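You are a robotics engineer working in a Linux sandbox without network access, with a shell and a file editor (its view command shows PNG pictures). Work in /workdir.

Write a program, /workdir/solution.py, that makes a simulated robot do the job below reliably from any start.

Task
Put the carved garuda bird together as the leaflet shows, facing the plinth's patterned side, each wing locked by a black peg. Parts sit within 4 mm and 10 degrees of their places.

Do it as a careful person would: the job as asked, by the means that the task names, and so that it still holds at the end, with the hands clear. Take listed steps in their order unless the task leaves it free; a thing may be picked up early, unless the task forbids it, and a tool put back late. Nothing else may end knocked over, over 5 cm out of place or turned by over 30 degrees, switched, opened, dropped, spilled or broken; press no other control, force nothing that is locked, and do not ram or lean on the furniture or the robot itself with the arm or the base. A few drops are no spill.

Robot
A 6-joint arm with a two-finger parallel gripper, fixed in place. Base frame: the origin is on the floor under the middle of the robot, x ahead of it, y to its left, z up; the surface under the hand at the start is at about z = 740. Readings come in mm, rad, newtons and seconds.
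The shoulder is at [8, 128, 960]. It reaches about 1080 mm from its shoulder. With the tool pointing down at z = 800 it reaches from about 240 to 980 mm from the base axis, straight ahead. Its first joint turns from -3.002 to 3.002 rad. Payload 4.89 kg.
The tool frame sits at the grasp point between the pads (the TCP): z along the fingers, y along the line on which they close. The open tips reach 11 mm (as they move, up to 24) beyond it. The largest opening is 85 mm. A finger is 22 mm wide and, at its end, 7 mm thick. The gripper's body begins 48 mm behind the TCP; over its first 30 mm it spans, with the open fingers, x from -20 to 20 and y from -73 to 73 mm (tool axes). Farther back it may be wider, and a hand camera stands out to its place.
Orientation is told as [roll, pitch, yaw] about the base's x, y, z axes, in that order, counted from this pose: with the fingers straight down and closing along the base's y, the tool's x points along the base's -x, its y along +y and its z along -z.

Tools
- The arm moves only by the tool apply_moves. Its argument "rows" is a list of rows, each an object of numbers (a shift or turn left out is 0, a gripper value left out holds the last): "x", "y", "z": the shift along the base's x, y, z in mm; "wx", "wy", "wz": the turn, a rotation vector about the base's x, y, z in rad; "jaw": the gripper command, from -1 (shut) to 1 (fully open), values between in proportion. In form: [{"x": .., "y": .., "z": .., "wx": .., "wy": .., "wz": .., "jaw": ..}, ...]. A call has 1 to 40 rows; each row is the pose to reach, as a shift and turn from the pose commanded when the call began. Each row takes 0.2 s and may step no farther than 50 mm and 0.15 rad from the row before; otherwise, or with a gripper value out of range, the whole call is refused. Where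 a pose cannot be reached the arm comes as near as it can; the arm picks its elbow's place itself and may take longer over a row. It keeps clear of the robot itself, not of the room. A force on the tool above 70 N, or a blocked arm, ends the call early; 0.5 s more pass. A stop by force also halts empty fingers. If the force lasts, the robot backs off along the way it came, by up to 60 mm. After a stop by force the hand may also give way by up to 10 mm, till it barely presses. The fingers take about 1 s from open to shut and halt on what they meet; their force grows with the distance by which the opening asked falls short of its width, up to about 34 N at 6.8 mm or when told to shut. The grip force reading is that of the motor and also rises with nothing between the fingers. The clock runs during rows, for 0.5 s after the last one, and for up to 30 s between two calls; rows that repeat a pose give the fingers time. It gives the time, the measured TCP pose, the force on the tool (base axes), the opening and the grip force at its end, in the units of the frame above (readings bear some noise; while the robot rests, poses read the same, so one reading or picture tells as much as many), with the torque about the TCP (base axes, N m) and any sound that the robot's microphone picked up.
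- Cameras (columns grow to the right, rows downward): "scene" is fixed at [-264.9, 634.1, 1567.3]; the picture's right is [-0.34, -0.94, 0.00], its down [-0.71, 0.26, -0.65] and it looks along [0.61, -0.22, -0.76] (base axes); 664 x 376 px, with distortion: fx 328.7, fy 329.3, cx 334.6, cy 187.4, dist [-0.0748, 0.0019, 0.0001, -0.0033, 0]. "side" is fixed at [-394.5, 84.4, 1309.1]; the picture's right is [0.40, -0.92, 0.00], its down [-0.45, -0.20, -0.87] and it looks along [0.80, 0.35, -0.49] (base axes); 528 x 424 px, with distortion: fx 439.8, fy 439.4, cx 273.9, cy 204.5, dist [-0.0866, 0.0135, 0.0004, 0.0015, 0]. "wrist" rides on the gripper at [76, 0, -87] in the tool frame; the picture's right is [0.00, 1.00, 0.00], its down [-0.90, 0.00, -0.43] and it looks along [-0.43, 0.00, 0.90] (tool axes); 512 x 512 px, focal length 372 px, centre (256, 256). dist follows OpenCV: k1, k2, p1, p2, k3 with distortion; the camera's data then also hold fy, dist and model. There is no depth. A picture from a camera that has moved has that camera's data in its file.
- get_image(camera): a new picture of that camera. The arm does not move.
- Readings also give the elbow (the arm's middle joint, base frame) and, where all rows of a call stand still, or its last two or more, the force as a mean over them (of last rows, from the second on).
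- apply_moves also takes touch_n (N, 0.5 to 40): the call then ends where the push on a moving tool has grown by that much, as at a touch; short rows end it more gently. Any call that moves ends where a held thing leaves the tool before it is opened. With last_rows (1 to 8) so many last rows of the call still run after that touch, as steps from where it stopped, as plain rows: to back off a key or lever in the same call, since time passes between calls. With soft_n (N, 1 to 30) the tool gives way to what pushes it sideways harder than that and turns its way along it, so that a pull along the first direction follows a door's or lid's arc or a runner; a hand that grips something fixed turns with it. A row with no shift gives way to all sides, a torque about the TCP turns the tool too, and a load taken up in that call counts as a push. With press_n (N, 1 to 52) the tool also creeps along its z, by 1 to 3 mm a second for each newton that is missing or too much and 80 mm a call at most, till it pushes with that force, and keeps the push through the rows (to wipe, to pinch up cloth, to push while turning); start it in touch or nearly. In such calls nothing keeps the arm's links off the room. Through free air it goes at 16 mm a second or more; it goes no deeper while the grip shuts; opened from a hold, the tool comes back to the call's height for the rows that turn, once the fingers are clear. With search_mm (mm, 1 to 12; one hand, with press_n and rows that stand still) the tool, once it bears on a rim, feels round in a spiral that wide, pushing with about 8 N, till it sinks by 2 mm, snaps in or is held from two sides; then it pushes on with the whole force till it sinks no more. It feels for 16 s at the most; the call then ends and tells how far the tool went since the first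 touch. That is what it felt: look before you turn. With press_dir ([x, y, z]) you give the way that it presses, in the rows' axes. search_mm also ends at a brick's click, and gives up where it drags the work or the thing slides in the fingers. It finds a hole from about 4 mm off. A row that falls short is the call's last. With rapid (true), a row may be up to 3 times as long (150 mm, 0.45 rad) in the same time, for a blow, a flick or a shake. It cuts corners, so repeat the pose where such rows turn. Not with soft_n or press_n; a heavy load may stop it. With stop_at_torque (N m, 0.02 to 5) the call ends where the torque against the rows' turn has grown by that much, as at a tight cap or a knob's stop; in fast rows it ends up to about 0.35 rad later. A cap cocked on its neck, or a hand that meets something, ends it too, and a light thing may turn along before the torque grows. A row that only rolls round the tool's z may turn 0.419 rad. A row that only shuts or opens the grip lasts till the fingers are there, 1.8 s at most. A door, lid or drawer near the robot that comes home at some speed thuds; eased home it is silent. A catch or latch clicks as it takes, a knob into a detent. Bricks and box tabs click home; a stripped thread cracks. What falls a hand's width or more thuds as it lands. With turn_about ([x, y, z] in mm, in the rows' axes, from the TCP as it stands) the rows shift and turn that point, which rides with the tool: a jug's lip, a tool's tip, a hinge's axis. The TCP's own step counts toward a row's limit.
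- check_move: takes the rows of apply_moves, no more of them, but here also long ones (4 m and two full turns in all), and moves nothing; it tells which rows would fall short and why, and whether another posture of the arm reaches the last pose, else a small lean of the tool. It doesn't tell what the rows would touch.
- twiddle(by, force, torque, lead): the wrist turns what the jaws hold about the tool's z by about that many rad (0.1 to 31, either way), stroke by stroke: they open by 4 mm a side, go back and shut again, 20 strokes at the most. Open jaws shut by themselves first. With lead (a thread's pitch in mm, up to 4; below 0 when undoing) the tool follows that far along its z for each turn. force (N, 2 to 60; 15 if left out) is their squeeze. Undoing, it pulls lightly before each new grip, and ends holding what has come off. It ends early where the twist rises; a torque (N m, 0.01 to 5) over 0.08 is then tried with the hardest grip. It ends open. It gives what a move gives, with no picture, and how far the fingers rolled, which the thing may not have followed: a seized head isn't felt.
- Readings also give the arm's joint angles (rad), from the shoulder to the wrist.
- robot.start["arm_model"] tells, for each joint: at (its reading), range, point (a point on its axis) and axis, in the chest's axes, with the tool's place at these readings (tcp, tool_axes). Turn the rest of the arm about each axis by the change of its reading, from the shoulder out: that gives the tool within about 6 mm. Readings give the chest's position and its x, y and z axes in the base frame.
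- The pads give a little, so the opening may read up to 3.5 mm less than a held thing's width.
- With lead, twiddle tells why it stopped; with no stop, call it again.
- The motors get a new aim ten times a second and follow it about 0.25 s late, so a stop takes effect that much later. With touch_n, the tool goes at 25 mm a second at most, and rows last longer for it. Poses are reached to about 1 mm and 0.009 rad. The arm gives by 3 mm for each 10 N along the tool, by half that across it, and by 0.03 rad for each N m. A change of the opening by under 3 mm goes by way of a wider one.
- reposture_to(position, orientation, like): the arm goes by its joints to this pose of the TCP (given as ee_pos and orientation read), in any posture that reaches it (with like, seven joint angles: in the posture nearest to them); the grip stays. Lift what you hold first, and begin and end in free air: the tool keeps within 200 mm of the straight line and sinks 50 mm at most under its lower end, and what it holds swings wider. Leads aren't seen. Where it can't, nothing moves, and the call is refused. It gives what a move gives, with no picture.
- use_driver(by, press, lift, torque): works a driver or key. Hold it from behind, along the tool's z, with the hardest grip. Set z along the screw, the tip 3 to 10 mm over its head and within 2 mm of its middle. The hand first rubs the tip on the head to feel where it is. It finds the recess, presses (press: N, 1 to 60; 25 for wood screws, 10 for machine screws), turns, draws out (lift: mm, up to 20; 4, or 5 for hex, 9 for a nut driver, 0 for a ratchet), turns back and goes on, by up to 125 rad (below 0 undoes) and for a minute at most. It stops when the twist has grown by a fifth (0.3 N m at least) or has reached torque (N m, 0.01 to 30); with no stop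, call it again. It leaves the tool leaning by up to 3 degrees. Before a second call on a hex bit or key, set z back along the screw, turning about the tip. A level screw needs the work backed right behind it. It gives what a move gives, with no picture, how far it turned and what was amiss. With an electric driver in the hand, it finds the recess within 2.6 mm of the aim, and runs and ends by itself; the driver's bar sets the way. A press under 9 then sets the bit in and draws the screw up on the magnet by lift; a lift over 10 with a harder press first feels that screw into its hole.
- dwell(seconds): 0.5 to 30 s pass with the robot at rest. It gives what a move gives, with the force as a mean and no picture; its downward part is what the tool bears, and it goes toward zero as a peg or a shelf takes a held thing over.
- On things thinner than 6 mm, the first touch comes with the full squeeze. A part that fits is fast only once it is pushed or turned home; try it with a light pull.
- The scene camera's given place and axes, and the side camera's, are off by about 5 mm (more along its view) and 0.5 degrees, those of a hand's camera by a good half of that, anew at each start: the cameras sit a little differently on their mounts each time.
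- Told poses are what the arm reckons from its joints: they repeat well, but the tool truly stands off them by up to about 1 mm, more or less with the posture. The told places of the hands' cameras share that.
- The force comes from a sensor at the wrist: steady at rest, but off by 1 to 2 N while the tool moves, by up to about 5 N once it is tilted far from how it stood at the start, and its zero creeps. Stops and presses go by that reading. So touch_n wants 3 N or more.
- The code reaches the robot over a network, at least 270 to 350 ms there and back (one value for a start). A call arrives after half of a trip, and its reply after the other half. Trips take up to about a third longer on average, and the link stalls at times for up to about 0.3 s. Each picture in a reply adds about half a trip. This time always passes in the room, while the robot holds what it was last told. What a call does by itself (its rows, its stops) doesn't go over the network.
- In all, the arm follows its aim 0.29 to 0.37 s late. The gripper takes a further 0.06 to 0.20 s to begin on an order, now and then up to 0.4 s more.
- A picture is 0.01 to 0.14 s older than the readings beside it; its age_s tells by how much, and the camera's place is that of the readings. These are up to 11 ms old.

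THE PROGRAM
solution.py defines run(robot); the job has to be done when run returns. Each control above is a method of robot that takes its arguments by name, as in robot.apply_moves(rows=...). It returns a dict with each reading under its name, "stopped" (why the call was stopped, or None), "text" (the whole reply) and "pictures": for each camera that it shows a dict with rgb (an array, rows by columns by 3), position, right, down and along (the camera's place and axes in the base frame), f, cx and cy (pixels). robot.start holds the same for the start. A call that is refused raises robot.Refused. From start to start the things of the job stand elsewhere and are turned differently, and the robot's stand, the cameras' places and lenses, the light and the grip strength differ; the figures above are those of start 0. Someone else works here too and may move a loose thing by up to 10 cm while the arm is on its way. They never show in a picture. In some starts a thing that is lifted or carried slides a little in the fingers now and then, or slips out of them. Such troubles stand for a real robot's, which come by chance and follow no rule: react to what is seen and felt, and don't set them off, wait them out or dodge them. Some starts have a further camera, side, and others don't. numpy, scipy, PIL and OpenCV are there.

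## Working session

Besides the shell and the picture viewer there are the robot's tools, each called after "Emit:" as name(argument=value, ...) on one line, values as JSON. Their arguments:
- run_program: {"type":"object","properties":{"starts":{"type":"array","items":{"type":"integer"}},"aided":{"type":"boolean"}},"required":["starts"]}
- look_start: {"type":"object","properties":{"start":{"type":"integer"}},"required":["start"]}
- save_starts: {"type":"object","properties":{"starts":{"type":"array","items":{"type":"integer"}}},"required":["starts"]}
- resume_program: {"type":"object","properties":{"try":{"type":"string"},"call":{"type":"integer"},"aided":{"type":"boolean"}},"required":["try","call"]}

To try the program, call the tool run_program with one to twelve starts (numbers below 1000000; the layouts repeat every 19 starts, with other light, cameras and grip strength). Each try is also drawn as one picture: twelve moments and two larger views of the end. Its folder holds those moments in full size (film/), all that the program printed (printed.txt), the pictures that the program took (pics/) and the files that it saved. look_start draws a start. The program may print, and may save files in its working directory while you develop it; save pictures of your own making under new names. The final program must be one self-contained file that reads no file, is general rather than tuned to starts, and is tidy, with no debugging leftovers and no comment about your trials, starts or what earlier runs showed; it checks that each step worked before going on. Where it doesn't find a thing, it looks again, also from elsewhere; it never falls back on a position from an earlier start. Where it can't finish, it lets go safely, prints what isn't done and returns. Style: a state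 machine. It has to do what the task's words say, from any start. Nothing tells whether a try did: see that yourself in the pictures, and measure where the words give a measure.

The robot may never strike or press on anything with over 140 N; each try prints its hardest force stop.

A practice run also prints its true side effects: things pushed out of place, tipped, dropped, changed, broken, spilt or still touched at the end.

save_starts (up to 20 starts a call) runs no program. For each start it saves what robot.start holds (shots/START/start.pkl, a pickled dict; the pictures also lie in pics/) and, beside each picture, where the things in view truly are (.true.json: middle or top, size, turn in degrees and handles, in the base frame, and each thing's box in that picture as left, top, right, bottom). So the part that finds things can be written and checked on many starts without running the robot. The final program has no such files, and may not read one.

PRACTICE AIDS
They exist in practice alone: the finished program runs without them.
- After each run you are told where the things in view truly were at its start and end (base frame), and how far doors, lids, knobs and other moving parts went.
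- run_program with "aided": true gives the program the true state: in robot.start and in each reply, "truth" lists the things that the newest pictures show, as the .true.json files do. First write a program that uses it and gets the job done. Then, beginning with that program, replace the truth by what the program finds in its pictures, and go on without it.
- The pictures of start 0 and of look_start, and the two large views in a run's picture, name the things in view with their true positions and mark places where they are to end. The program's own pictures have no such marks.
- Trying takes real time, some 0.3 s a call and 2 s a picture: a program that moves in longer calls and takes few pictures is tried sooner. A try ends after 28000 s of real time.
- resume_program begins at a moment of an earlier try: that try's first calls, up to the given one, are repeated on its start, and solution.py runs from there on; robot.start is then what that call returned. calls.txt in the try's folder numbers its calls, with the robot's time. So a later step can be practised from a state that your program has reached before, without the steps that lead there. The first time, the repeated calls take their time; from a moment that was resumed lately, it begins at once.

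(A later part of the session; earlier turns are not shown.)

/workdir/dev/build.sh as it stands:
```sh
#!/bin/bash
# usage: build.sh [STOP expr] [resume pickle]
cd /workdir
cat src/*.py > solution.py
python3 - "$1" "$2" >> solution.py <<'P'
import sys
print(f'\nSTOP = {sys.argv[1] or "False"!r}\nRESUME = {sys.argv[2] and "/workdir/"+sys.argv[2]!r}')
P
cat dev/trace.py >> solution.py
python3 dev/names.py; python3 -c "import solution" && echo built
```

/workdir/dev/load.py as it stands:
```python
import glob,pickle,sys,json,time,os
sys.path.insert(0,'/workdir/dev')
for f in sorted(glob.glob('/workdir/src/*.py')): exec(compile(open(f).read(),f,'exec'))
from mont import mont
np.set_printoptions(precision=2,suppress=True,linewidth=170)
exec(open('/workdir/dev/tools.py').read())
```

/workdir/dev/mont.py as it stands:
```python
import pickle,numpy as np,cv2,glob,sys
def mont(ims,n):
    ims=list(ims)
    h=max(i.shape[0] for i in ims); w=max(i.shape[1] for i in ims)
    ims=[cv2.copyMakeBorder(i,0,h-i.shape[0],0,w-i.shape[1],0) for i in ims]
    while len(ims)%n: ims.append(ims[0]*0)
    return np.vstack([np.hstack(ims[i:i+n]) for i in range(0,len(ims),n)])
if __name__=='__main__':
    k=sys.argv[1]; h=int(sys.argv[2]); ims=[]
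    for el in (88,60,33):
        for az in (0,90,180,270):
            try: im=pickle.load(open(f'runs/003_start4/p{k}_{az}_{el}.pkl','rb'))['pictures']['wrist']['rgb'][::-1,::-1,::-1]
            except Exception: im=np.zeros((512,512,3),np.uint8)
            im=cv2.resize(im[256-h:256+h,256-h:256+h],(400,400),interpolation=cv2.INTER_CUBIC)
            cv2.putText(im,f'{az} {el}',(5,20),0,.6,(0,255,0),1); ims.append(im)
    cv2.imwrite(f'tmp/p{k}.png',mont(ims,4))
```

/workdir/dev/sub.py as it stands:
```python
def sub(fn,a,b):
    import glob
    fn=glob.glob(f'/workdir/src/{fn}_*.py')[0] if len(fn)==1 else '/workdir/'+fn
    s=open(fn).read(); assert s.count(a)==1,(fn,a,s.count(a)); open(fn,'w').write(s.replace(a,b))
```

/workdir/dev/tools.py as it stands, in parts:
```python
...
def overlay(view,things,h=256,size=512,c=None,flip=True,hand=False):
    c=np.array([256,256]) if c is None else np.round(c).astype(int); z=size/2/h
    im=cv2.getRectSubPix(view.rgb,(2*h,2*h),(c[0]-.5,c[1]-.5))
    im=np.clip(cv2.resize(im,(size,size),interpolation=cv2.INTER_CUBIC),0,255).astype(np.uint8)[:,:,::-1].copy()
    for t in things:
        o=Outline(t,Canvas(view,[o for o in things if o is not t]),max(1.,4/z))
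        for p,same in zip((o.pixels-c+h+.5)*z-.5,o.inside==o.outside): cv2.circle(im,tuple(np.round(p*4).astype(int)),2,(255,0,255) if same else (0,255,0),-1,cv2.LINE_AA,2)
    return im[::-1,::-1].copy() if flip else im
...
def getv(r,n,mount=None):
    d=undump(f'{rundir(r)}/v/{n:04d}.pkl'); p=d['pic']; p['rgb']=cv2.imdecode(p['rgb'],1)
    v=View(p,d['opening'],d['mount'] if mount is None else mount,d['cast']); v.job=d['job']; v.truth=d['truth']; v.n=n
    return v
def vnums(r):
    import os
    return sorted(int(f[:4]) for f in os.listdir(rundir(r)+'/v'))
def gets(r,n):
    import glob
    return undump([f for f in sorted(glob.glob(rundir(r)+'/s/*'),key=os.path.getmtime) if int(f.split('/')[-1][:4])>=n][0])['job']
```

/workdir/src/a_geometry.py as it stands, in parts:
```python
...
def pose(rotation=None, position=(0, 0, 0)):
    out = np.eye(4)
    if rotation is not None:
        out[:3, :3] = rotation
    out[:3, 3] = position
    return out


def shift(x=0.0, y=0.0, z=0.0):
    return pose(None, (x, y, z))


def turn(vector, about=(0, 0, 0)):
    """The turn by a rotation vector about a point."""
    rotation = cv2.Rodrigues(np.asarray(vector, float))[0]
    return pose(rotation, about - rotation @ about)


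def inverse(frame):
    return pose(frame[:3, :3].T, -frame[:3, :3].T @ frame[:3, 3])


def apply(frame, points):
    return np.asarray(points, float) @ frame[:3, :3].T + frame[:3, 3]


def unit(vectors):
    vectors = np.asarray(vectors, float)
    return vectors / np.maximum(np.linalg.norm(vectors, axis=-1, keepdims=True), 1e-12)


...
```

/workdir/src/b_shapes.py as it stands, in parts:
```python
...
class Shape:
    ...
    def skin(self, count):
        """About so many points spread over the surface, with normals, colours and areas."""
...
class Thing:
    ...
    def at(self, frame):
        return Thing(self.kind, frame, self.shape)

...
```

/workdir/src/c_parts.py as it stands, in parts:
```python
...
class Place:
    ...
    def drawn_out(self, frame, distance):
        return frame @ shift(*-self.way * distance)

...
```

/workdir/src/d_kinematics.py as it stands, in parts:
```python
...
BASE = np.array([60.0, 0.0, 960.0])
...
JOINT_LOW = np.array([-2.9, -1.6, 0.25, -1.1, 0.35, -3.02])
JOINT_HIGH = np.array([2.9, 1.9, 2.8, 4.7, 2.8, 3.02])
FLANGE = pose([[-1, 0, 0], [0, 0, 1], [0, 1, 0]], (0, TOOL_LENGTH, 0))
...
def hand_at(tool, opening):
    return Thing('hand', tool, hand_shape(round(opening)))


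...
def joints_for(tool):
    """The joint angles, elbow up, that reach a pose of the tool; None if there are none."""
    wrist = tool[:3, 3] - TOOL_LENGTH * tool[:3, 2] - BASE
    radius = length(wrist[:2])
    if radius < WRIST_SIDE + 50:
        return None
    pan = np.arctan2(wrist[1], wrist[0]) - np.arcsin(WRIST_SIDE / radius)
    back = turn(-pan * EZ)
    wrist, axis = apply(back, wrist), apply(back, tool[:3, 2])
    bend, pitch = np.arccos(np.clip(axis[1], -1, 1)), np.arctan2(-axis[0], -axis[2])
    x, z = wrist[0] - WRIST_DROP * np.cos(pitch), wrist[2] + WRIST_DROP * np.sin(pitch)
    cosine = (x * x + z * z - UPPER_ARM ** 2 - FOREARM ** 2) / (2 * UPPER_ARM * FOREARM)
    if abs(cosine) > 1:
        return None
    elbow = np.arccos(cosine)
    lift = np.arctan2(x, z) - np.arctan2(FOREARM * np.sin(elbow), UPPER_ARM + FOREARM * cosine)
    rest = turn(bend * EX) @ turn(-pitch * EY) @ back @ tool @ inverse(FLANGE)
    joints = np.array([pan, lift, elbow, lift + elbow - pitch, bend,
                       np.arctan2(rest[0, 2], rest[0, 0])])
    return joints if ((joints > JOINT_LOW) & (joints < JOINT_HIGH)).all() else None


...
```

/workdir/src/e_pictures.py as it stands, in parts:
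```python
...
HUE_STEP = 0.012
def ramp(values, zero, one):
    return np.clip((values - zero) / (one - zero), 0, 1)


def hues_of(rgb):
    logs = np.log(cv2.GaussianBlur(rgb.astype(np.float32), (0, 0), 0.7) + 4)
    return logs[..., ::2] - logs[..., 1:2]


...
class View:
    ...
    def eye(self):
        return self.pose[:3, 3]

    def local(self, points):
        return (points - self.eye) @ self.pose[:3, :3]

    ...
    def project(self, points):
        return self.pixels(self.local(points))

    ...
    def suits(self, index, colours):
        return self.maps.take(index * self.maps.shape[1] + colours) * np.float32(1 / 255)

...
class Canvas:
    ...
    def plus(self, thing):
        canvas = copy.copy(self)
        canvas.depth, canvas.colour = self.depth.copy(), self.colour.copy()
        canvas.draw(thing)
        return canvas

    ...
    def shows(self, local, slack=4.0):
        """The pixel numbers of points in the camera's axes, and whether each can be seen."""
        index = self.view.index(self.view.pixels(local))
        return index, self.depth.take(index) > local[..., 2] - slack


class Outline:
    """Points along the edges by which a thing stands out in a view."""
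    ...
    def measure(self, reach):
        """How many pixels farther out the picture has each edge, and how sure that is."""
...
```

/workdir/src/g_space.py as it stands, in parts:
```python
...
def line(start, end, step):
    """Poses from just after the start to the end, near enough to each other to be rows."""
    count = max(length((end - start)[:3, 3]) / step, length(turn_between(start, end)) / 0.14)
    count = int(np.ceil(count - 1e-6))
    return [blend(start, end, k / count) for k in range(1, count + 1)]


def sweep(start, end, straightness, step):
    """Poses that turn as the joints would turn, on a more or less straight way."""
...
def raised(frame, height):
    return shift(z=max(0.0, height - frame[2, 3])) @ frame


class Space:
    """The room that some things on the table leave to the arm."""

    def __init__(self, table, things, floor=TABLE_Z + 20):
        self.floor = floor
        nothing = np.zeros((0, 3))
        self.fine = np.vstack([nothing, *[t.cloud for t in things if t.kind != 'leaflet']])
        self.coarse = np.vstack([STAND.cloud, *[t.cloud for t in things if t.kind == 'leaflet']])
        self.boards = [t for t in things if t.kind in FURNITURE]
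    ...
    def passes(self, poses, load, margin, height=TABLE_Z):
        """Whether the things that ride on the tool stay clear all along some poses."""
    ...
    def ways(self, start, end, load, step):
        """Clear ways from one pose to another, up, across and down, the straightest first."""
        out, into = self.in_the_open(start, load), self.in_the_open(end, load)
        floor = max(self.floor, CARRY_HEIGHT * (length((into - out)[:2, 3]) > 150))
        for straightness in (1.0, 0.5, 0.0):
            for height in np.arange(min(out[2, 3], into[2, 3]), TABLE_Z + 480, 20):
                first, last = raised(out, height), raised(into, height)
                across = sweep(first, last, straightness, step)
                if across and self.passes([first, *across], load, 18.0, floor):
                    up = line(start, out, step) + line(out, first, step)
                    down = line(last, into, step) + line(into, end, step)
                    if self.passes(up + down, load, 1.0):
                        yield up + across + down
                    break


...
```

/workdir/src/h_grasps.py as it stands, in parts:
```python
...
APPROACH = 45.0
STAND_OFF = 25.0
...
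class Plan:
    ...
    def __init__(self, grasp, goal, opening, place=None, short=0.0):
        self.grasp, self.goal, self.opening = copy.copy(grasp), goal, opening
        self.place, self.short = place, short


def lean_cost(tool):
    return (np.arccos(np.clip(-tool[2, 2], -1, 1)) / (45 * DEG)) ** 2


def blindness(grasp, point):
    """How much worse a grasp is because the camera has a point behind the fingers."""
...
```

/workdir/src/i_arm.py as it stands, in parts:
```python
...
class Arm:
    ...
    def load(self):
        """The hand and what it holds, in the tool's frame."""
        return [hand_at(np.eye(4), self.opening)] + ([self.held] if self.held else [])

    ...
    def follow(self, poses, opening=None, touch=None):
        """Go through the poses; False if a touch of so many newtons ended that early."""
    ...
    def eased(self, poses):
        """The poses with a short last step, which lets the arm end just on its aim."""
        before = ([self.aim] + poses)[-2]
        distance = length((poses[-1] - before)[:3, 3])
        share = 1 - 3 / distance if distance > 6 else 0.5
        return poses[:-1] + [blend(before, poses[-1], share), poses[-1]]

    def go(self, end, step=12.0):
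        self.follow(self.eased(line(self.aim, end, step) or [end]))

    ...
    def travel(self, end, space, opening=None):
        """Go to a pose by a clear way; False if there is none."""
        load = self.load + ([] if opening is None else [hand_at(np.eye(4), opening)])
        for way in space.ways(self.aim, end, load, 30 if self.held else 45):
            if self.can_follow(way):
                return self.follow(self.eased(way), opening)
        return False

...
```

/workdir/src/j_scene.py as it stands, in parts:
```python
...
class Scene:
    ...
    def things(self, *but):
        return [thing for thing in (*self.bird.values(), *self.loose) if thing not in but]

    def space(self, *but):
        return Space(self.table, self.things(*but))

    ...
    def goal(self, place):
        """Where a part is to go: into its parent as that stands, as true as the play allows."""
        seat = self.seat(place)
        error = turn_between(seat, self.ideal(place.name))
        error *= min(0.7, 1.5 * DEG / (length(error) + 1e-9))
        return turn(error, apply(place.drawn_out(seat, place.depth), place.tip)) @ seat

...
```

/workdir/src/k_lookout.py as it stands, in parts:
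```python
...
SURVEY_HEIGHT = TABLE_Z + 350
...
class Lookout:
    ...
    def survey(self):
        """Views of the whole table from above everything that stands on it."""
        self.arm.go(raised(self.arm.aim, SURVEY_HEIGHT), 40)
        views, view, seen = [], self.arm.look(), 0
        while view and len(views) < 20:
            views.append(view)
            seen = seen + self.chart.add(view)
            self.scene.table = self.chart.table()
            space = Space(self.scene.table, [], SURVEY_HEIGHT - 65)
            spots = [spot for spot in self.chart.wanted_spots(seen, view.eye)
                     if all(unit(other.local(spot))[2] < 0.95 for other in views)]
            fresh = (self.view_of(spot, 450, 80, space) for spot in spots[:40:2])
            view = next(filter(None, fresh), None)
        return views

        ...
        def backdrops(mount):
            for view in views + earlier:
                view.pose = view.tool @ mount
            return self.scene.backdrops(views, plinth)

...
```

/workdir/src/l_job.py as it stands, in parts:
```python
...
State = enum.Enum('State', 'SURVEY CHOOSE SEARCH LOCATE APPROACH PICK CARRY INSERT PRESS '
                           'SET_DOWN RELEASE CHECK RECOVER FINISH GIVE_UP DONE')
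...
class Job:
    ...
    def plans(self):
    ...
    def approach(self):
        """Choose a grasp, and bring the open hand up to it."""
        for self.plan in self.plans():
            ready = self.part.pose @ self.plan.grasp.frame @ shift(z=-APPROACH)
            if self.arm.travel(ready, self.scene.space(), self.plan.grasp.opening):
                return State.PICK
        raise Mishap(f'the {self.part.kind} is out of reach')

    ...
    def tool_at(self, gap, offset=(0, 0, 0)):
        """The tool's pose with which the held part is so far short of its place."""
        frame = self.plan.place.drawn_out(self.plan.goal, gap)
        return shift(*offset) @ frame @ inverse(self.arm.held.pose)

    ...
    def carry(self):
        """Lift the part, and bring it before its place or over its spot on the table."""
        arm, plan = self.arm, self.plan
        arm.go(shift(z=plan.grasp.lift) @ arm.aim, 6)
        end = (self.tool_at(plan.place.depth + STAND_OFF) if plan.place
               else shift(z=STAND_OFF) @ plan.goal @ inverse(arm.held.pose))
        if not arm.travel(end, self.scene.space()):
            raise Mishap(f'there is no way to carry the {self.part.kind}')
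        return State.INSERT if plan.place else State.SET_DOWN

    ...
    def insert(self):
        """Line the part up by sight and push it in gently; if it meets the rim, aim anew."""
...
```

```bash
cd /workdir && cat dev/ov.py; cat src/f_*.py
```

```text
exec(open('/workdir/dev/load.py').read())
# ov.py run size half  n1 n2 ...   (overlay of the belief just before each picture; half<0: no overlay)
r=sys.argv[1]; size=int(sys.argv[2]); h=int(sys.argv[3]); ims=[]
ns=[]
for a in sys.argv[4:]:
    if '-' in a: lo,hi=map(int,a.split('-')); ns+=[n for n in vnums(r) if lo<=n<=hi]
    else: ns.append(int(a))
for n in ns:
    v=getv(r,n); j=v.job; th=j.scene.things(); c=None
    if j.arm.held: th.append(j.arm.held.at(v.tool@j.arm.held.pose))
    if abs(h)<256 and j.arm.held: c=v.project(apply(th[-1].pose,j.plan.place.tip if j.plan.place else (0,0,0)))
    if j.scene.table: th=[j.scene.table]+th
    im=overlay(v,th if h>0 else [],abs(h),size,c); cv2.putText(im,str(n),(5,20),0,.6,(0,0,255),2); ims.append(im)
cv2.imwrite('/workdir/tmp/r.png',mont(ims,min(len(ims),max(1,1600//size))))


# ----------------------------------------------------------------------------
# Finding things: a coarse search by colours, then a close fit to edges.
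# ----------------------------------------------------------------------------

LEAST_LIKENESS = 0.55


class Guess:
    """A thing's expected pose, and how far it may be off in the axes of some frame."""

    def __init__(self, thing, mm=10.0, degrees=20.0, frame=None):
        self.thing = thing
        self.frame = shift(*thing.centre) if frame is None else frame
        self.spread = np.r_[np.broadcast_to(mm, 3), np.broadcast_to(degrees, 3) * DEG]
        self.axes = np.kron(np.eye(2), self.frame[:3, :3])

    def moved(self, change):
        motion = shift(*change[:3]) @ turn(change[3:])
        return self.thing.at(self.frame @ motion @ inverse(self.frame) @ self.thing.pose)


def standing(thing, mm=10.0, degrees=20.0):
    """The guess that a thing stands upright, on the table or in its holder."""
    frame = upright(thing.centre, yaw_of(thing.pose)) @ shift(*-thing.shape.centre)
    frame[2, 3] = TABLE_Z + HEIGHT_IN_HOLDER.get(thing.kind, 0)
    return Guess(thing.at(frame), (mm, mm, 0.1), (0.05, 0.05, degrees), frame)


def evidence(outline, reach):
    """An outline's offsets and weights. Its errors go together, so a long one counts no more."""
    offsets, sure = outline.measure(reach)
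    return offsets, sure * 25 / (25 + sure.sum())


def robust_step(rates, offsets, sure, scale, change, spread):
    """The step that brings edges onto the picture's, heeding neither strays nor wild moves."""
    step = np.zeros(len(change))
    for _ in range(5):
        weights = sure / (1 + ((offsets - rates @ step) / scale) ** 2)
        matrix = rates.T @ (rates * weights[:, None]) + np.diag(spread ** -2.0)
        step = np.linalg.solve(matrix, rates.T @ (weights * offsets) - change / spread ** 2)
    return step


def fit(guess, backdrops, reaches=(7, 5, 3, 2)):
    """The thing, moved from the guess till its outline lies on the pictures' edges."""
    change = np.zeros(6)
    for reach in reaches:
        outlines = [Outline(guess.moved(change), backdrop) for backdrop in backdrops]
        pivot = apply(guess.frame, change[:3])
        rates = np.vstack([outline.rates(pivot) for outline in outlines]) @ guess.axes
        offsets, sure = np.hstack([evidence(outline, reach) for outline in outlines])
        change += robust_step(rates, offsets, sure, reach / 3, change, guess.spread)
    return guess.moved(change)


def likeness(thing, backdrops):
    """From 0 to 1, how well the pictures show both the thing's colours and its edges."""
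    points, normals, colours, _ = thing.shape.skin(1500)
    points, normals = apply(thing.pose, points), normals @ thing.pose[:3, :3].T
    suits, found = [], []
    for backdrop in backdrops:
        view = backdrop.view
        index, seen = backdrop.plus(thing).shows(view.local(points), 2.0)
        seen &= (unit(view.eye - points) * normals).sum(1) > 0.3
        suits.extend(view.suits(index, colours)[seen])
        outline = Outline(thing, backdrop)
        offsets, sure = outline.measure(3)
        found.extend((sure / (1 + (offsets / 2) ** 2))[outline.inside != outline.outside])
    return np.sqrt(sum(suits) / (len(suits) + 5) * sum(found) / (len(found) + 3))


def best_fit(guesses, backdrops, enough=1.0):
    """The best of the fits from some guesses and its likeness, or the first that is good enough."""
    best, most = None, -1.0
    for guess in guesses:
        thing = fit(guess, backdrops)
        merit = likeness(thing, backdrops)
        if merit > most:
            best, most = thing, merit
        if most > enough:
            break
    return best, most


def gains(shape, rotations, centres, backdrops, count):
    """For many poses of a shape: the area, in square mm, that it explains in the pictures."""
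    points, normals, colours, area = shape.skin(count)
    points, normals = (points - shape.centre).astype(np.float32), normals.astype(np.float32)
    total = np.zeros(len(centres))
    for backdrop in backdrops:
        view = backdrop.view
        turns = (np.swapaxes(rotations, 1, 2) @ view.pose[:3, :3]).astype(np.float32)
        middles = view.local(centres).astype(np.float32)
        index, seen = backdrop.shows(points @ turns + middles[:, None])
        facing = np.maximum(-np.einsum('nij,nj->ni', turns, unit(middles)) @ normals.T, 0)
        total += (backdrop.surplus(index, colours) * seen * facing).sum(1)
    return total * area


def likely_spots(shape, backdrops, spots, count):
    """The few of these spots where the pictures show most of a shape's colours unexplained."""
    colours = shape.skin(1500)[2]
    total, seen_in = np.zeros(len(spots)), np.full(len(spots), 0.7)
    for backdrop in backdrops:
        view = backdrop.view
        index, seen = backdrop.shows(view.local(spots))
        if not seen.any():
            continue
        size = int(0.8 * shape.radius * view.focal / np.median(view.local(spots[seen])[:, 2]))
        for colour in set(colours) - {HOLE, PATTERN, WHITE}:
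            spare = ramp(backdrop.surplus(np.arange(len(view.maps)), colour), 0.4, 0.9)
            spare = cv2.blur(cv2.blur(spare.reshape(view.height, -1), (size, size)), (size, size))
            total += np.sqrt(np.mean(colours == colour) * np.abs(spare.take(index))) * seen
        seen_in += seen
    merit, chosen = total / seen_in, []
    while len(chosen) < count and merit.max() > 0.03:
        chosen.append(spots[merit.argmax()])
        merit[np.linalg.norm((spots - chosen[-1])[:, :2], axis=1) < 0.8 * shape.radius] = 0
    return chosen


@functools.cache
def trial_rotations(level):
    """Rotations spread over all ways to lie, or over all ways to stand level."""
    ups = [EZ] if level else [up for up in itertools.product((-1, 0, 1), repeat=3) if any(up)]
    return np.array([(turn(yaw * DEG * EZ) @ turn(turn_onto(unit(up), EZ)))[:3, :3]
                     for up in ups for yaw in range(0, 360, 15)])


def climb(kind, rotations, centres, backdrops, sizes, count):
    """Better many poses at once by ever smaller random steps; gives them best first."""
    shape, random, tries = SHAPES[kind], np.random.default_rng(0), 16
    free = np.array([1, 1, 0, 0, 0, 1]) if kind in FURNITURE else np.ones(6)
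    for size in sizes:
        steps = random.normal(size=(len(centres), tries, 6)) * size * free
        steps *= random.random(steps.shape) < 0.6
        steps[:, 0] = 0
        steps = steps.reshape(-1, 6)
        rotations = Rotation.from_rotvec(steps[:, 3:]).as_matrix() @ np.repeat(rotations, tries, 0)
        centres = np.repeat(centres, tries, 0) + steps[:, :3] * shape.radius / 2
        lowest = (rotations[:, 2] @ (shape.vertices - shape.centre).T).min(1)
        centres[:, 2] = np.maximum(centres[:, 2], TABLE_Z - 1 - lowest)
        merit = gains(shape, rotations, centres, backdrops, count)
        best = merit.reshape(-1, tries).argmax(1) + np.arange(0, len(merit), tries)
        best = best[np.argsort(-merit[best])]
        rotations, centres = rotations[best], centres[best]
    return rotations, centres


def rough_poses(kind, backdrops, spot):
    """A few things of a kind near a spot, in the poses that suit the pictures' colours best."""
    shape = SHAPES[kind]
    rotations = trial_rotations(kind in FURNITURE)
    centres = np.tile(spot, (len(rotations), 1))
    best = np.argsort(-gains(shape, rotations, centres, backdrops, 150))[:48]
    rotations, centres = climb(kind, rotations[best], centres[best], backdrops, [0.25] * 5, 150)
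    rotations, centres = climb(kind, rotations[:12], centres[:12], backdrops,
                               np.geomspace(0.2, 0.02, 12), 400)
    return [Thing(kind, pose(rotation, centre) @ shift(*-shape.centre))
            for rotation, centre in zip(rotations, centres)]


def gain_of(thing, backdrops):
    return gains(thing.shape, thing.pose[None, :3, :3], thing.centre[None], backdrops, 1500)[0]


HALF_TURNS = [np.pi * axis for axis in (EX, EY, EZ)]
LOOK_ALIKE_TURNS = {'plinth': [np.pi * EZ], 'leg holder': [np.pi * EZ],
                    'wing holder': [np.pi * EZ], 'body': HALF_TURNS,
                    'leg': [angle * DEG * EZ for angle in (-25, 25)],
                    'neck': [angle * DEG * EZ for angle in (18, 36, 54, 72)],
                    'crest': [angle * DEG * EY for angle in (-80, -40, 40, 80)],
                    'head': [angle * DEG * EY for angle in (-30, 30, 180)]}


def settle(thing, backdrops):
    """Fit a thing freely; if it then stands upright, fit it as standing."""
    if thing.kind in FURNITURE:
        return fit(standing(thing), backdrops, (12, 7, 5, 3))
    thing = fit(Guess(thing), backdrops)
    guess = standing(thing)
    if tilt_of(thing.pose) < 6 * DEG and length(guess.thing.centre - thing.centre) < 2.5:
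        thing = fit(guess, backdrops, (3, 2))
    return thing


def best_look_alike(thing, backdrops):
    """Of a pose and those that are easily taken for it, the one that fits best."""
    turns = [np.zeros(3), *LOOK_ALIKE_TURNS.get(thing.kind, ())]
    fits = [settle(thing.at(thing.pose @ turn(vector, thing.shape.centre)), backdrops)
            for vector in turns]
    return max(fits, key=lambda other: likeness(other, backdrops))


def showing(backdrops, point, count=4):
    """The backdrops whose views have a point nearest to their middles."""
    inside = [backdrop for backdrop in backdrops if backdrop.view.index(backdrop.view.project(point))]
    return sorted(inside, key=lambda backdrop: -unit(backdrop.view.local(point))[2])[:count]


def search(kind, backdrops, places, tries=4):
    """The thing of a kind, over one of these places on the table, that explains most."""
    shape = SHAPES[kind]
    heights = [shape.centre[2]] if kind in FURNITURE else np.arange(5, 30 + shape.radius, 10)
    spots = np.vstack([np.c_[places, np.full(len(places), TABLE_Z + z)] for z in heights])
    rough = []
    for spot in likely_spots(shape, backdrops, spots, tries):
        near = showing(backdrops, spot)
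        thing = rough_poses(kind, near, spot)[0]
        rough.append((gain_of(thing, near) / (len(near) + 0.5), thing, near))
    best, most = None, 0.0
    for gain, thing, near in sorted(rough, key=lambda entry: -entry[0]):
        if gain > most:
            thing = best_look_alike(thing, near)
            merit = likeness(thing, near)
            if merit > LEAST_LIKENESS and gain * merit ** 3 > most:
                best, most = thing, gain * merit ** 3
    return best
```

```bash
cd /workdir && cat src/e_*.py
```

```text
# ----------------------------------------------------------------------------
# Pictures, and what they should show.
# ----------------------------------------------------------------------------

# Each paint runs along a line in the plane of log(red / green) and log(blue / green).
PAINTS = np.array([[(-0.15, 0.14), (-0.28, 0.26)], [(0.14, -0.26), (0.27, -0.47)],
                   [(0.29, -0.20), (0.40, -0.38)], [(0.43, -0.21), (0.64, -0.54)],
                   [(0.50, -0.02), (1.10, -0.13)], [(0.20, -0.63), (0.40, -1.30)],
                   [(0.00, 0.01), (0.07, -0.08)]])
TABLE_HUE = np.array([-0.17, 0.17])
HUE_STEP = 0.012


def ramp(values, zero, one):
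    return np.clip((values - zero) / (one - zero), 0, 1)


def hues_of(rgb):
    logs = np.log(cv2.GaussianBlur(rgb.astype(np.float32), (0, 0), 0.7) + 4)
    return logs[..., ::2] - logs[..., 1:2]


def colour_cast(rgb):
    """How far the camera shifts hues, judged by the blue table."""
    hues = hues_of(rgb)
    blue = hues[(hues[..., 1] - hues[..., 0] > 0.15) & (rgb[..., 1] > 50)]
    return np.median(blue, axis=0) - TABLE_HUE if len(blue) > 2000 else np.zeros(2)


@functools.cache
def paint_table():
    """For a grid of hues, how likely each paint is."""
    steps = (np.arange(256) - 127.5) * HUE_STEP
    hues = np.stack(np.meshgrid(steps, steps, indexing='ij'), -1)[:, :, None] - PAINTS[:, 0]
    spans = PAINTS[:, 1] - PAINTS[:, 0]
    along = np.clip((hues * spans).sum(-1) / (spans ** 2).sum(-1), 0, 1)
    squares = ((hues - along[..., None] * spans) ** 2).sum(-1)
    weights = (1 + squares / 0.12 ** 2) ** -3.0
    return (weights / weights.sum(-1, keepdims=True)).astype(np.float32)


def colour_maps(rgb, cast):
    """For each pixel, from 0 to 255, how well it suits each colour of the shapes."""
    index = np.clip((hues_of(rgb) - cast) / HUE_STEP + 128, 0, 255).astype(int)
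    *paints, grey = np.moveaxis(paint_table()[index[..., 0], index[..., 1]], -1, 0)
    light = cv2.GaussianBlur(rgb[..., 0].astype(np.float32), (0, 0), 0.7)
    around = cv2.morphologyEx(light, cv2.MORPH_CLOSE, np.ones((45, 45), np.uint8))
    white, other = grey * ramp(light, 80, 120), 0.7 * (1 - paints[BLUE])
    maps = [*paints, grey * ramp(light, 130, 80), white,
            ramp(light / (around + 1), 0.8, 0.55) * (1 - paints[BLUE]),
            paints[BROWN] + paints[WOOD] + paints[GOLD],
            other + 0.3 * white, other, np.ones_like(light)]
    return (np.stack(maps, -1) * 255).astype(np.uint8).reshape(-1, len(maps))


class View:
    """A picture by the hand's camera, with the pose that it was taken from."""

    def __init__(self, picture, opening, mount, cast):
        self.rgb = picture['rgb']
        self.height, self.width = self.rgb.shape[:2]
        self.focal, self.middle = picture['f'], np.array([picture['cx'], picture['cy']]) - 0.5
        axes = Rotation.from_matrix(np.c_[picture['right'], picture['down'], picture['along']])
        self.tool = pose(axes.as_matrix(), picture['position']) @ inverse(CAMERA_MOUNT)
        self.hand = hand_at(self.tool, opening)
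        self.pose = self.tool @ mount
        self.maps = colour_maps(self.rgb, cast)

    @property
    def eye(self):
        return self.pose[:3, 3]

    def local(self, points):
        return (points - self.eye) @ self.pose[:3, :3]

    def pixels(self, local):
        return local[..., :2] / np.maximum(local[..., 2:], 1) * self.focal + self.middle

    def project(self, points):
        return self.pixels(self.local(points))

    def index(self, pixels):
        """The nearest pixels' numbers; 0, a pixel that is never used, if out of the picture."""
        column, row = np.moveaxis((pixels + 0.5).astype(np.int32), -1, 0)
        inside = (column > 0) & (column < self.width) & (row > 0) & (row < self.height)
        return (row * self.width + column) * inside

    def suits(self, index, colours):
        return self.maps.take(index * self.maps.shape[1] + colours) * np.float32(1 / 255)

    def sample(self, pixels):
        return cv2.remap(self.rgb, pixels.astype(np.float32), None, cv2.INTER_CUBIC,
                         borderMode=cv2.BORDER_REPLICATE).astype(np.float32)


class Canvas:
    """What a view shows if some things are where they are thought to be."""

    NEAREST = 5.0

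    def __init__(self, view, things):
        self.view = view
        self.depth = np.full((view.height, view.width), 1e4, np.float32)
        self.colour = np.full(self.depth.shape, ROOM, np.uint8)
        self.draw(view.hand)
        self.depth = cv2.erode(self.depth, np.ones((5, 5), np.uint8))
        self.depth[0, 0] = -1e4
        self.colour[self.depth < 1e4] = HAND
        for thing in things:
            self.draw(thing)

    def plus(self, thing):
        canvas = copy.copy(self)
        canvas.depth, canvas.colour = self.depth.copy(), self.colour.copy()
        canvas.draw(thing)
        return canvas

    def draw(self, thing):
        view = self.view
        frame = inverse(view.pose) @ thing.pose
        eye = inverse(frame)[:3, 3]
        for piece in thing.shape.pieces:
            rows, columns = self.covered(apply(frame, piece.ends))
            planes = piece.planes[piece.front(eye)]
            if len(rows) and len(planes):
                slopes = -planes[:, :3] @ frame[:3, :3].T / (planes @ np.r_[eye, 1])[:, None]
                rays = (np.array([columns, rows]) - view.middle[:, None]) / view.focal
                nearness = (slopes[:, :2] @ rays + slopes[:, 2:]).min(0)
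                depth = 1 / np.maximum(nearness, 1 / apply(frame, piece.vertices)[:, 2].max())
                seen = depth < self.depth[rows, columns]
                self.depth[rows[seen], columns[seen]] = depth[seen]
                self.colour[rows[seen], columns[seen]] = piece.colour

    def covered(self, ends):
        """The rows and columns of the pixels within a convex piece, given its edges."""
        ahead = ends[..., 2] > self.NEAREST
        a, b = np.moveaxis(ends[ahead[:, 0] != ahead[:, 1]], 1, 0)
        cuts = a + (b - a) * (self.NEAREST - a[:, 2:]) / (b - a)[:, 2:]
        corners = self.view.pixels(np.vstack([ends[ahead], cuts]))
        low = np.maximum(corners.min(0, initial=1e6), 0).astype(int)
        size = np.minimum(corners.max(0, initial=-2) + 2, self.depth.shape[::-1]).astype(int) - low
        if size.min() <= 0:
            return (), ()
        mask = np.zeros(size[::-1], np.uint8)
        cv2.fillConvexPoly(mask, cv2.convexHull(((corners - low) * 8).astype(np.int32)), 1, shift=3)
        return rows + low[1], columns + low[0]

    def surplus(self, index, colours):
        """By how much some colours suit some pixels better than those drawn there."""
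        return self.view.suits(index, colours) - self.view.suits(index, self.colour.take(index))

    def shows(self, local, slack=4.0):
        """The pixel numbers of points in the camera's axes, and whether each can be seen."""
        index = self.view.index(self.view.pixels(local))
        return index, self.depth.take(index) > local[..., 2] - slack


class Outline:
    """Points along the edges by which a thing stands out in a view."""

    def __init__(self, thing, backdrop, spacing=3.0):
        self.view = view = backdrop.view
        eye = apply(inverse(thing.pose), view.eye)
        edges = [piece.outline(eye) for piece in thing.shape.pieces]
        counts = [len(ends) for ends in edges]
        colours = np.repeat([piece.colour for piece in thing.shape.pieces], counts)
        hubs = np.repeat([piece.vertices.mean(0) for piece in thing.shape.pieces], counts, axis=0)
        ends, hubs = apply(thing.pose, np.vstack(edges)), apply(thing.pose, hubs)
        spans = np.diff(view.project(ends), axis=1)[:, 0]
        lengths = np.minimum(np.linalg.norm(spans, axis=1), view.width)
        stations = np.arange(spacing / 2, lengths.sum(), spacing)
        edge = np.searchsorted(np.cumsum(lengths), stations)
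        share = ((np.cumsum(lengths)[edge] - stations) / lengths[edge])[:, None]
        points = ends[edge, 0] * share + ends[edge, 1] * (1 - share)
        local = view.local(points)
        pixels, depth = view.pixels(local), local[:, 2]
        normals = unit(spans[edge, ::-1] * (1, -1))
        normals *= np.sign(((pixels - view.project(hubs[edge])) * normals).sum(1))[:, None]

        canvas = backdrop.plus(thing)
        inner, outer = view.index(pixels - 1.5 * normals), view.index(pixels + 2 * normals)
        inside, outside = canvas.colour.take(inner), canvas.colour.take(outer)
        behind = canvas.depth.take(outer) - depth
        slack = 1 + 4 * depth / view.focal
        keep = ((inside == colours[edge]) & (outside != HAND) & (behind > -slack)
                & ((inside != outside) | (behind > 2 * slack)))
        self.points, self.pixels, self.normals = points[keep], pixels[keep], normals[keep]
        self.inside, self.outside = inside[keep], outside[keep]

    def measure(self, reach):
        """How many pixels farther out the picture has each edge, and how sure that is."""
        view, count = self.view, len(self.points)
        if not count:
            return np.zeros(0), np.zeros(0)
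        steps = np.arange(-reach - 3, reach + 3.1, 0.5)
        line = self.pixels[:, None] + self.normals[:, None] * steps[:, None]
        along = (self.normals[:, ::-1] * (1, -1))[:, None]
        shades = sum(view.sample(line + k * along) for k in (-1, 0, 1)) / 3
        slope = np.linalg.norm(ndimage.gaussian_filter1d(shades, 1.2, axis=1, order=1), axis=2)
        index = view.index(line)
        lead = view.suits(index, self.inside[:, None]) - view.suits(index, self.outside[:, None])
        change = ramp(np.roll(lead, 5, axis=1) - np.roll(lead, -5, axis=1), 0.1, 0.8)
        change[self.inside == self.outside] = 0.3 if reach < 4 else 0.0
        peaks = (slope >= np.roll(slope, 1, axis=1)) & (slope > np.roll(slope, -1, axis=1))
        sure = peaks * change * ramp(slope, 1, 4) * (np.abs(steps) <= reach)
        best = (sure * np.sqrt(slope) * np.exp(-0.5 * (steps / reach) ** 2)).argmax(1)
        before, peak, after = (slope[np.arange(count), best + k] for k in (-1, 0, 1))
        fine = 0.25 * (before - after) / np.minimum(before - 2 * peak + after, -1e-6)
        return steps[best] + np.clip(fine, -0.5, 0.5), sure[np.arange(count), best]

    def rates(self, pivot):
        """Pixels that each edge moves outward for a shift, and for a turn about the pivot."""
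        local = self.view.local(self.points)
        inward = (self.normals * local[:, :2]).sum(1) / local[:, 2]
        rate = np.c_[self.normals, -inward] * self.view.focal / local[:, 2:]
        rate = rate @ self.view.pose[:3, :3].T
        return np.c_[rate, np.cross(self.points - pivot, rate)]
```

```bash
cd /workdir && cat > dev/oz.py <<'E'
exec(open('/workdir/dev/load.py').read())
# oz.py run size half name n1 n2 ... (belief AFTER the pictures, centred on bird part / loose kind)
r=sys.argv[1]; size=int(sys.argv[2]); h=int(sys.argv[3]); name=sys.argv[4]; ims=[]; ns=[]
for a in sys.argv[5:]:
    if '-' in a: lo,hi=map(int,a.split('-')); ns+=[n for n in vnums(r) if lo<=n<=hi]
    else: ns.append(int(a))
j=gets(r,ns[-1]); th=[j.scene.table]+j.scene.things()
c=np.array(eval(name),float) if name[0] in '([' else (j.scene.bird.get(name) or j.part).centre
for n in ns:
    v=getv(r,n)
    for t in ([th] if h>0 else [[],th]):
        im=overlay(v,t,abs(h),size,v.project(c) if abs(h)<256 else None); cv2.putText(im,str(n),(5,20),0,.6,(0,0,255),2); ims.append(im)
cv2.imwrite('/workdir/tmp/r.png',mont(ims,min(len(ims),max(1,1600//size))))
E
python3 dev/oz.py 15 400 -70 "right peg" 236-242
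```

```text
(no output)
```

View /workdir/tmp/r.png

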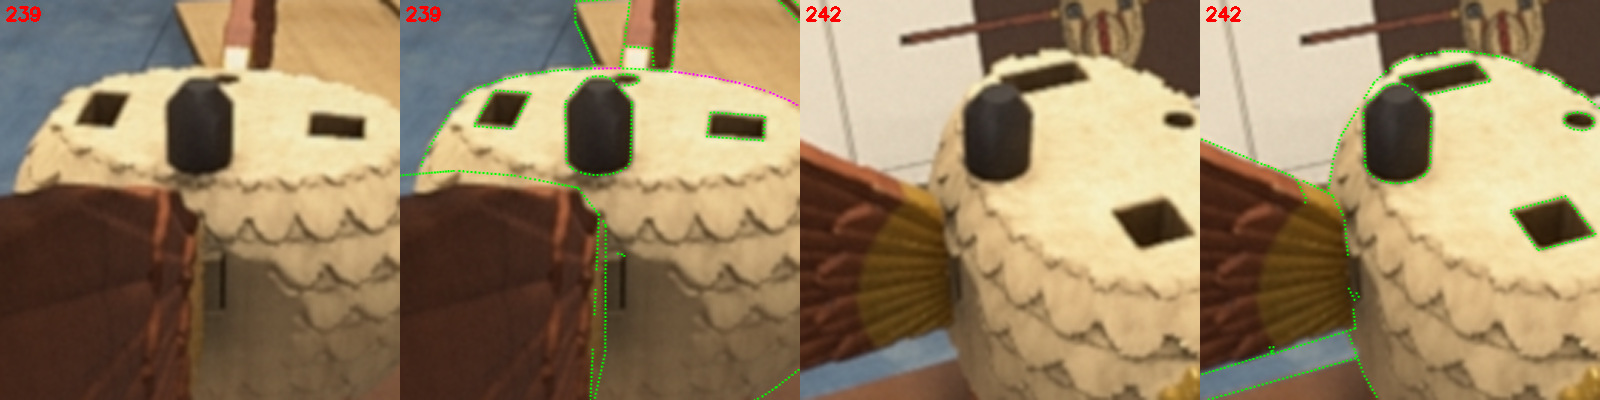

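```bash
cd /workdir && cat > dev/t12.py <<'E'
exec(open('/workdir/dev/load.py').read())
def parts(thing,backdrops):
    points, normals, colours, _ = thing.shape.skin(1500)
    points, normals = apply(thing.pose, points), normals @ thing.pose[:3, :3].T
    for backdrop in backdrops:
        view = backdrop.view
        index, seen = backdrop.plus(thing).shows(view.local(points), 2.0)
        seen &= (unit(view.eye - points) * normals).sum(1) > 0.3
        s=view.suits(index, colours)
        for c in set(colours[seen]):
            m=seen&(colours==c); print('  col',c,m.sum(),s[m].mean().round(2),np.percentile(view.rgb.reshape(-1,3)[index[m]],[20,50,80],axis=0).tolist(), view.maps[index[m]].mean(0).round())
        o=Outline(thing,backdrop); off,sure=o.measure(3); print('  edges',len(off),sure.mean().round(2),np.abs(off).mean().round(2))
if __name__=='__main__':
    r=sys.argv[1]; ns=list(map(int,sys.argv[3:])); j=gets(r,ns[-1]); t=j.scene.bird.get(sys.argv[2]) or j.part
    print(np.median(j.arm.casts,axis=0)); parts(t,j.scene.backdrops([getv(r,n) for n in ns],t))
E
python3 dev/t12.py 15 "right peg" 239 242; python3 dev/t12.py 15 "body" 239 242; head -20 src/b_shapes.py
```

```text
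[ 0.03 -0.07]
  col 6 295 0.48 [[43.0, 34.0, 26.0], [51.0, 41.0, 33.0], [63.0, 49.0, 44.0]] [  0.  82.  37.   2.   0.   0. 123.   8. 251. 120. 180. 178. 255.]
  edges 32 0.46 1.68
  col 6 310 0.43 [[45.0, 35.0, 26.0], [53.0, 44.0, 34.0], [67.20000000000002, 54.20000000000002, 48.0]] [  0.  99.  38.   2.   0.   0. 109.   5. 253. 138. 179. 178. 255.]
  edges 33 0.56 2.05
[ 0.03 -0.07]
  col 8 22 0.9 [[57.0, 40.8, 21.2], [71.5, 54.0, 35.0], [127.60000000000002, 107.00000000000001, 72.80000000000001]] [  0. 218.  15.   1.   0.  11.   0.   8. 230. 244. 180. 178. 255.]
  col 1 368 0.71 [[109.0, 87.0, 60.0], [196.5, 165.5, 119.0], [241.0, 224.0, 173.0]] [  0. 181.  17.   1.   0.   2.   0.  52.  23. 200. 194. 178. 255.]
  col 5 4 0.72 [[96.0, 85.2, 36.6], [114.5, 96.5, 41.5], [138.20000000000002, 102.2, 62.40000000000002]] [  2.   6.   0.   0.   0. 184.  40.  27.   6. 190. 185. 177. 255.]
  edges 154 0.65 0.72
  col 8 19 0.94 [[60.6, 43.0, 23.0], [69.0, 52.0, 25.0], [120.2, 102.2, 69.0]] [  0. 202.  13.   1.   0.  34.   0.   2. 239. 251. 179. 178. 255.]
  col 1 338 0.68 [[134.0, 108.0, 73.0], [211.5, 177.0, 126.5], [244.0, 229.0, 178.0]] [  0. 173.  11.   0.   0.   5.   0.  63.  26. 189. 197. 178. 255.]
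  col 5 22 0.73 [[81.4, 53.6, 25.2], [109.5, 80.0, 30.0], [135.20000000000002, 98.60000000000001, 36.0]] [  0.   8.   7.  17.  35. 187.   0.   0. 105. 203. 178. 178. 255.]
  edges 199 0.72 1.18


# ----------------------------------------------------------------------------
# Shapes: every thing is a set of coloured convex solids with marks on them.
# ----------------------------------------------------------------------------

(BLUE, WOOD, BROWN, RUSSET, RED, GOLD, BLACK, WHITE,
 HOLE, PATTERN, PRINT, ROOM, HAND) = range(13)


class Solid:
    """The convex hull of some points, with its faces and edges."""

    def __init__(self, points, colour):
        points = np.unique(np.round(np.asarray(points, float), 6), axis=0)
        hull = ConvexHull(points)
        _, first, face = np.unique(np.round(hull.equations, 3) + 0.0, axis=0,
                                   return_index=True, return_inverse=True)
        face = face.ravel()
        self.colour = colour
```

```bash
cd /workdir && python3 - <<'E'
import sys; sys.path.insert(0,'dev')
from sub import sub
sub('e','''    index = np.clip((hues_of(rgb) - cast) / HUE_STEP + 128, 0, 255).astype(int)
''','''    hues = hues_of(rgb) - cast
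    index = np.clip(hues / HUE_STEP + 128, 0, 255).astype(int)
''')
sub('e','''    white, other = grey''','''    # Black beside bright wood takes on some of the wood's hue.
    tinted = ramp(hues[..., 0] - hues[..., 1], 0.55, 0.35) * ramp(light / (around + 1), 0.45, 0.3)
    grey, paints[WOOD] = grey + paints[WOOD] * tinted, paints[WOOD] * (1 - tinted)
    white, other = grey''')
sub('d','''JOINT_HIGH = np''','''# By the first joint's angle: how far the upper arm can lean back before it meets the stand.
LEAST_LIFT = ((0, 0.5, 0.75, 1.0, 1.5, 2.0, 2.9), (-0.7, -0.5, -0.31, -0.24, -0.16, 0.03, 0.5))
JOINT_HIGH = np''')
s=open('src/d_kinematics.py').read().split('\n')
i=[k for k,l in enumerate(s) if l.startswith('JOINT_HIGH')][0]; s.insert(i-2,s.pop(i)); open('src/d_kinematics.py','w').write('\n'.join(s))
sub('d','''    rest = turn(bend''','''    if lift < np.interp(pan, *LEAST_LIFT):
        return None
    rest = turn(bend''')
sub('d','1.9, 2.8, 4.7','1.9, 2.72, 4.7')
sub('g','''class Space:''','''def ascent(start, height, step):
    """Poses from a start up to a height, out from the base where the joints need that."""
    outward = unit((start[:3, 3] - BASE) * (1, 1, 0))
    poses, aside = [start], 0
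    for frame in line(start, raised(start, height), step):
        aside += next((more for more in range(0, 50, 10)
                       if joints_for(shift(*outward * (aside + more - 10)) @ frame) is not None), 0)
        poses += line(poses[-1], shift(*outward * aside) @ frame, step)
    return poses


class Space:''')
sub('g','''                first, last = raised(out, height), raised(into, height)
                across = sweep(first, last, straightness, step)
                if across and self.passes([first, *across], load, 18.0, floor):
                    up = line(start, out, step) + line(out, first, step)
                    down = line(last, into, step) + line(into, end, step)
''','''                up, down = ascent(out, height, step), ascent(into, height, step)[::-1]
                across = sweep(up[-1], down[0], straightness, step)
                if across and self.passes([up[-1], *across], load, 18.0, floor):
                    up, down = line(start, out, step) + up[1:], down[1:] + line(into, end, step)
''')
sub('k','''        self.arm.go(raised(self.arm.aim, SURVEY_HEIGHT), 40)
''','''        self.arm.follow(self.arm.eased(ascent(self.arm.aim, SURVEY_HEIGHT, 40)))
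''')
sub('l','''        for self.plan in self.plans():
            ready = self.part.pose @ self.plan.grasp.frame @ shift(z=-APPROACH)
            if self.arm.travel(ready, self.scene.space(), self.plan.grasp.opening):
                return State.PICK
''','''        part = self.part
        for plan in self.plans():
            grasp = plan.grasp
            tool = part.pose @ grasp.frame
            load = [hand_at(np.eye(4), grasp.width), part.at(inverse(grasp.frame))]
            onward = self.scene.space(part).ways(shift(z=grasp.lift) @ tool,
                                                 plan.halt() @ grasp.frame, load, 30)
            if any(onward) and self.arm.travel(tool @ shift(z=-APPROACH), self.scene.space(), grasp.opening):
                self.plan = plan
                return State.PICK
''')
sub('l','''        end = (self.tool_at(plan.place.depth + STAND_OFF) if plan.place
               else shift(z=STAND_OFF) @ plan.goal @ inverse(arm.held.pose))
        if not arm.travel(end, self.scene.space()):''','''        if not arm.travel(plan.halt() @ inverse(arm.held.pose), self.scene.space()):''')
sub('h','''        self.place, self.short = place, short
''','''        self.place, self.short = place, short

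    def halt(self):
        """The part's pose at the end of the carry, a little before its goal."""
        if self.place:
            return self.place.drawn_out(self.goal, self.place.depth + STAND_OFF)
        return shift(z=STAND_OFF) @ self.goal
''')
E
python3 dev/t12.py 15 "right peg" 239 242; dev/build.sh "job.setbacks>3" runs/015_start1/s/0251_APPROACH.pkl; grep -n " 251 \|^251" runs/015_start1/calls.txt; wc -l runs/015_start1/calls.txt
```

```text
[ 0.03 -0.07]
  col 6 295 0.63 [[43.0, 34.0, 26.0], [51.0, 41.0, 33.0], [63.0, 49.0, 44.0]] [  0.  44.  37.   2.   0.   0. 161.   9. 251.  81. 180. 178. 255.]
  edges 32 0.86 0.34
  col 6 310 0.57 [[45.0, 35.0, 26.0], [53.0, 44.0, 34.0], [67.20000000000002, 54.20000000000002, 48.0]] [  0.  62.  38.   2.   0.   0. 146.   5. 253. 100. 179. 178. 255.]
  edges 33 0.75 1.52
built
251:251 466.1 s get_image
342 runs/015_start1/calls.txt
```

Emit:
resume_program(try="015_start1", call=251, aided=true)

```text
start 1: the program ran to its end; ended at 578 s after 60 calls; force stops 0; side effects: none; picture: runs/017_start1/film.png
truly, at the start (base frame, mm): bird plinth middle [512.0, 446.0, 754.0], turned -9.0 degrees; carved bird body middle [328.0, 321.0, 768.0], turned 6.0 degrees; bird leg middle [228.0, 375.0, 780.0], turned 68.0 degrees; carved wing middle [755.0, 419.0, 793.0], turned -169.0 degrees; black locking peg middle [64.0, 456.0, 746.0], turned -82.0 degrees; bird leg middle [206.0, 637.0, 780.0], turned -106.0 degrees; carved wing middle [870.0, 344.0, 793.0], turned 11.0 degrees; black locking peg middle [163.0, 352.0, 746.0], turned -61.0 degrees; fan-shaped tail middle [724.0, 312.0, 807.0], turned 11.0 degrees; bird neck middle [116.0, 612.0, 768.0], turned 126.0 degrees; beaked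 bird head middle [452.0, 279.0, 756.0], turned 85.0 degrees; red crest middle [334.0, 447.0, 773.0], turned -6.0 degrees; wing holder middle [803.0, 377.0, 753.0], turned 11.0 degrees
truly, at the end (base frame, mm): bird plinth middle [512.0, 446.0, 754.0], turned -9.0 degrees; carved bird body middle [512.0, 454.0, 846.0], turned -10.0 degrees; bird leg middle [526.0, 444.0, 791.0], turned -9.0 degrees; carved wing middle [585.0, 444.0, 885.0], turned -10.0 degrees; black locking peg middle [495.0, 462.0, 865.0], turned 0.0 degrees; bird leg middle [497.0, 449.0, 791.0], turned -9.0 degrees; carved wing middle [441.0, 471.0, 885.0], turned 170.0 degrees; black locking peg middle [524.0, 443.0, 879.0], turned 153.0 degrees; fan-shaped tail middle [724.0, 312.0, 807.0], turned 11.0 degrees; bird neck middle [116.0, 612.0, 768.0], turned 126.0 degrees; beaked bird head middle [452.0, 279.0, 756.0], turned 85.0 degrees; red crest middle [334.0, 447.0, 773.0], turned -6.0 degrees; bird leaflet middle [544.0, 704.0, 873.0], turned -11.0 degrees; wing holder middle [803.0, 377.0, 753.0], turned 11.0 degrees; leg holder middle [264.0, 498.0, 751.0], turned -6.0 degrees
END RECOVER undone ['left peg', 'tail', 'neck', 'head', 'crest'] clock 578.1 cpu 19 real 83 MB 231
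```

```bash
cd /workdir && dev/lg 017 0 900 "SEATED|^[A-Z_]+:|sight|lean|Error" | cut -c1-220 | tail -90
```

```text
 left peg w12 open 36/22 lift 25 cost 3.1 short 9.0 tcp [-19.5 -9.47 43.31] z [ 0.87 0.42 -0.26] y [-0.44 0.9 0. ] lean 15/75
 sight 0.5s out 25.5 gap 57.5 tipoff [ 9.78 4.25 57.45] ang 15.9 inhand [-0. 0. -0.] [0. 0. 0.]
 sight 0.5s out 6.2 gap 38.2 tipoff [-1.33 -0.58 38.23] ang 0.0 inhand [-0.02 0. -0. ] [ 0. 0.01 -0.06]
 sight 0.4s out -1.6 gap 30.4 tipoff [-0.21 0.32 30.37] ang 0.0 inhand [-0.02 0. -0. ] [ 0. 0.01 -0.06]
 sight 0.4s out 6.4 gap 38.4 tipoff [ 0.12 0.05 38.43] ang 0.0 inhand [-0.07 0.01 -0. ] [ 0. 0. -0.12]
 sight 0.4s out -2.2 gap 29.8 tipoff [-0.24 -0.02 29.81] ang 0.0 inhand [-0.07 0.01 -0. ] [ 0. 0. -0.12]
 sight 0.4s out 6.6 gap 38.6 tipoff [ 1.66 0.49 38.56] ang 0.1 inhand [-0.18 -0.01 -0.01] [0. 0. 0.07]
 sight 0.5s out -2.6 gap 29.4 tipoff [ 1.68 0.74 29.35] ang 0.2 inhand [-0.18 -0.01 -0.01] [0. 0. 0.07]
 sight 0.4s out 6.2 gap 38.2 tipoff [-1.78 -0.7 38.18] ang 0.4 inhand [-0.24 -0.02 -0.01] [ 0. 0. -0.04]
 sight 0.4s out -3.5 gap 28.5 tipoff [-1.42 -0.05 28.51] ang 0.1 inhand [-0.24 -0.02 -0.01] [ 0. 0. -0.04]
 sight 0.5s out 6.1 gap 38.1 tipoff [ 0.05 0.21 38.1 ] ang 0.3 inhand [-0.25 -0. -0.01] [ 0.01 0. -0.25]
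 sight 0.4s out -4.7 gap 27.3 tipoff [-0.34 0.96 27.27] ang 0.3 inhand [-0.25 -0. -0.01] [ 0.01 0. -0.25]
 sight 0.5s out 7.7 gap 39.7 tipoff [ 7.43 2.49 39.72] ang 15.4 inhand [-0. 0. -0.] [0. 0. 0.]
 sight 0.5s out -23.7 gap 8.3 tipoff [ 4.42 -0.02 8.33] ang 0.3 inhand [-0. 0. -0.] [0. 0. 0.]
 SEATED left peg like 0.37 gap -0.72 beside 0.07 ang 2.4 peg [530. 455.6 864.5] yaw -10.8 tilt 2.4 | err [ 6. 12.6 -14.5] tyaw 153 ttilt 83
LOCATE: there is no room to look from
LOCATE: there is no room to look from
LOCATE: there is no room to look from
LOCATE: there is no room to look from
```

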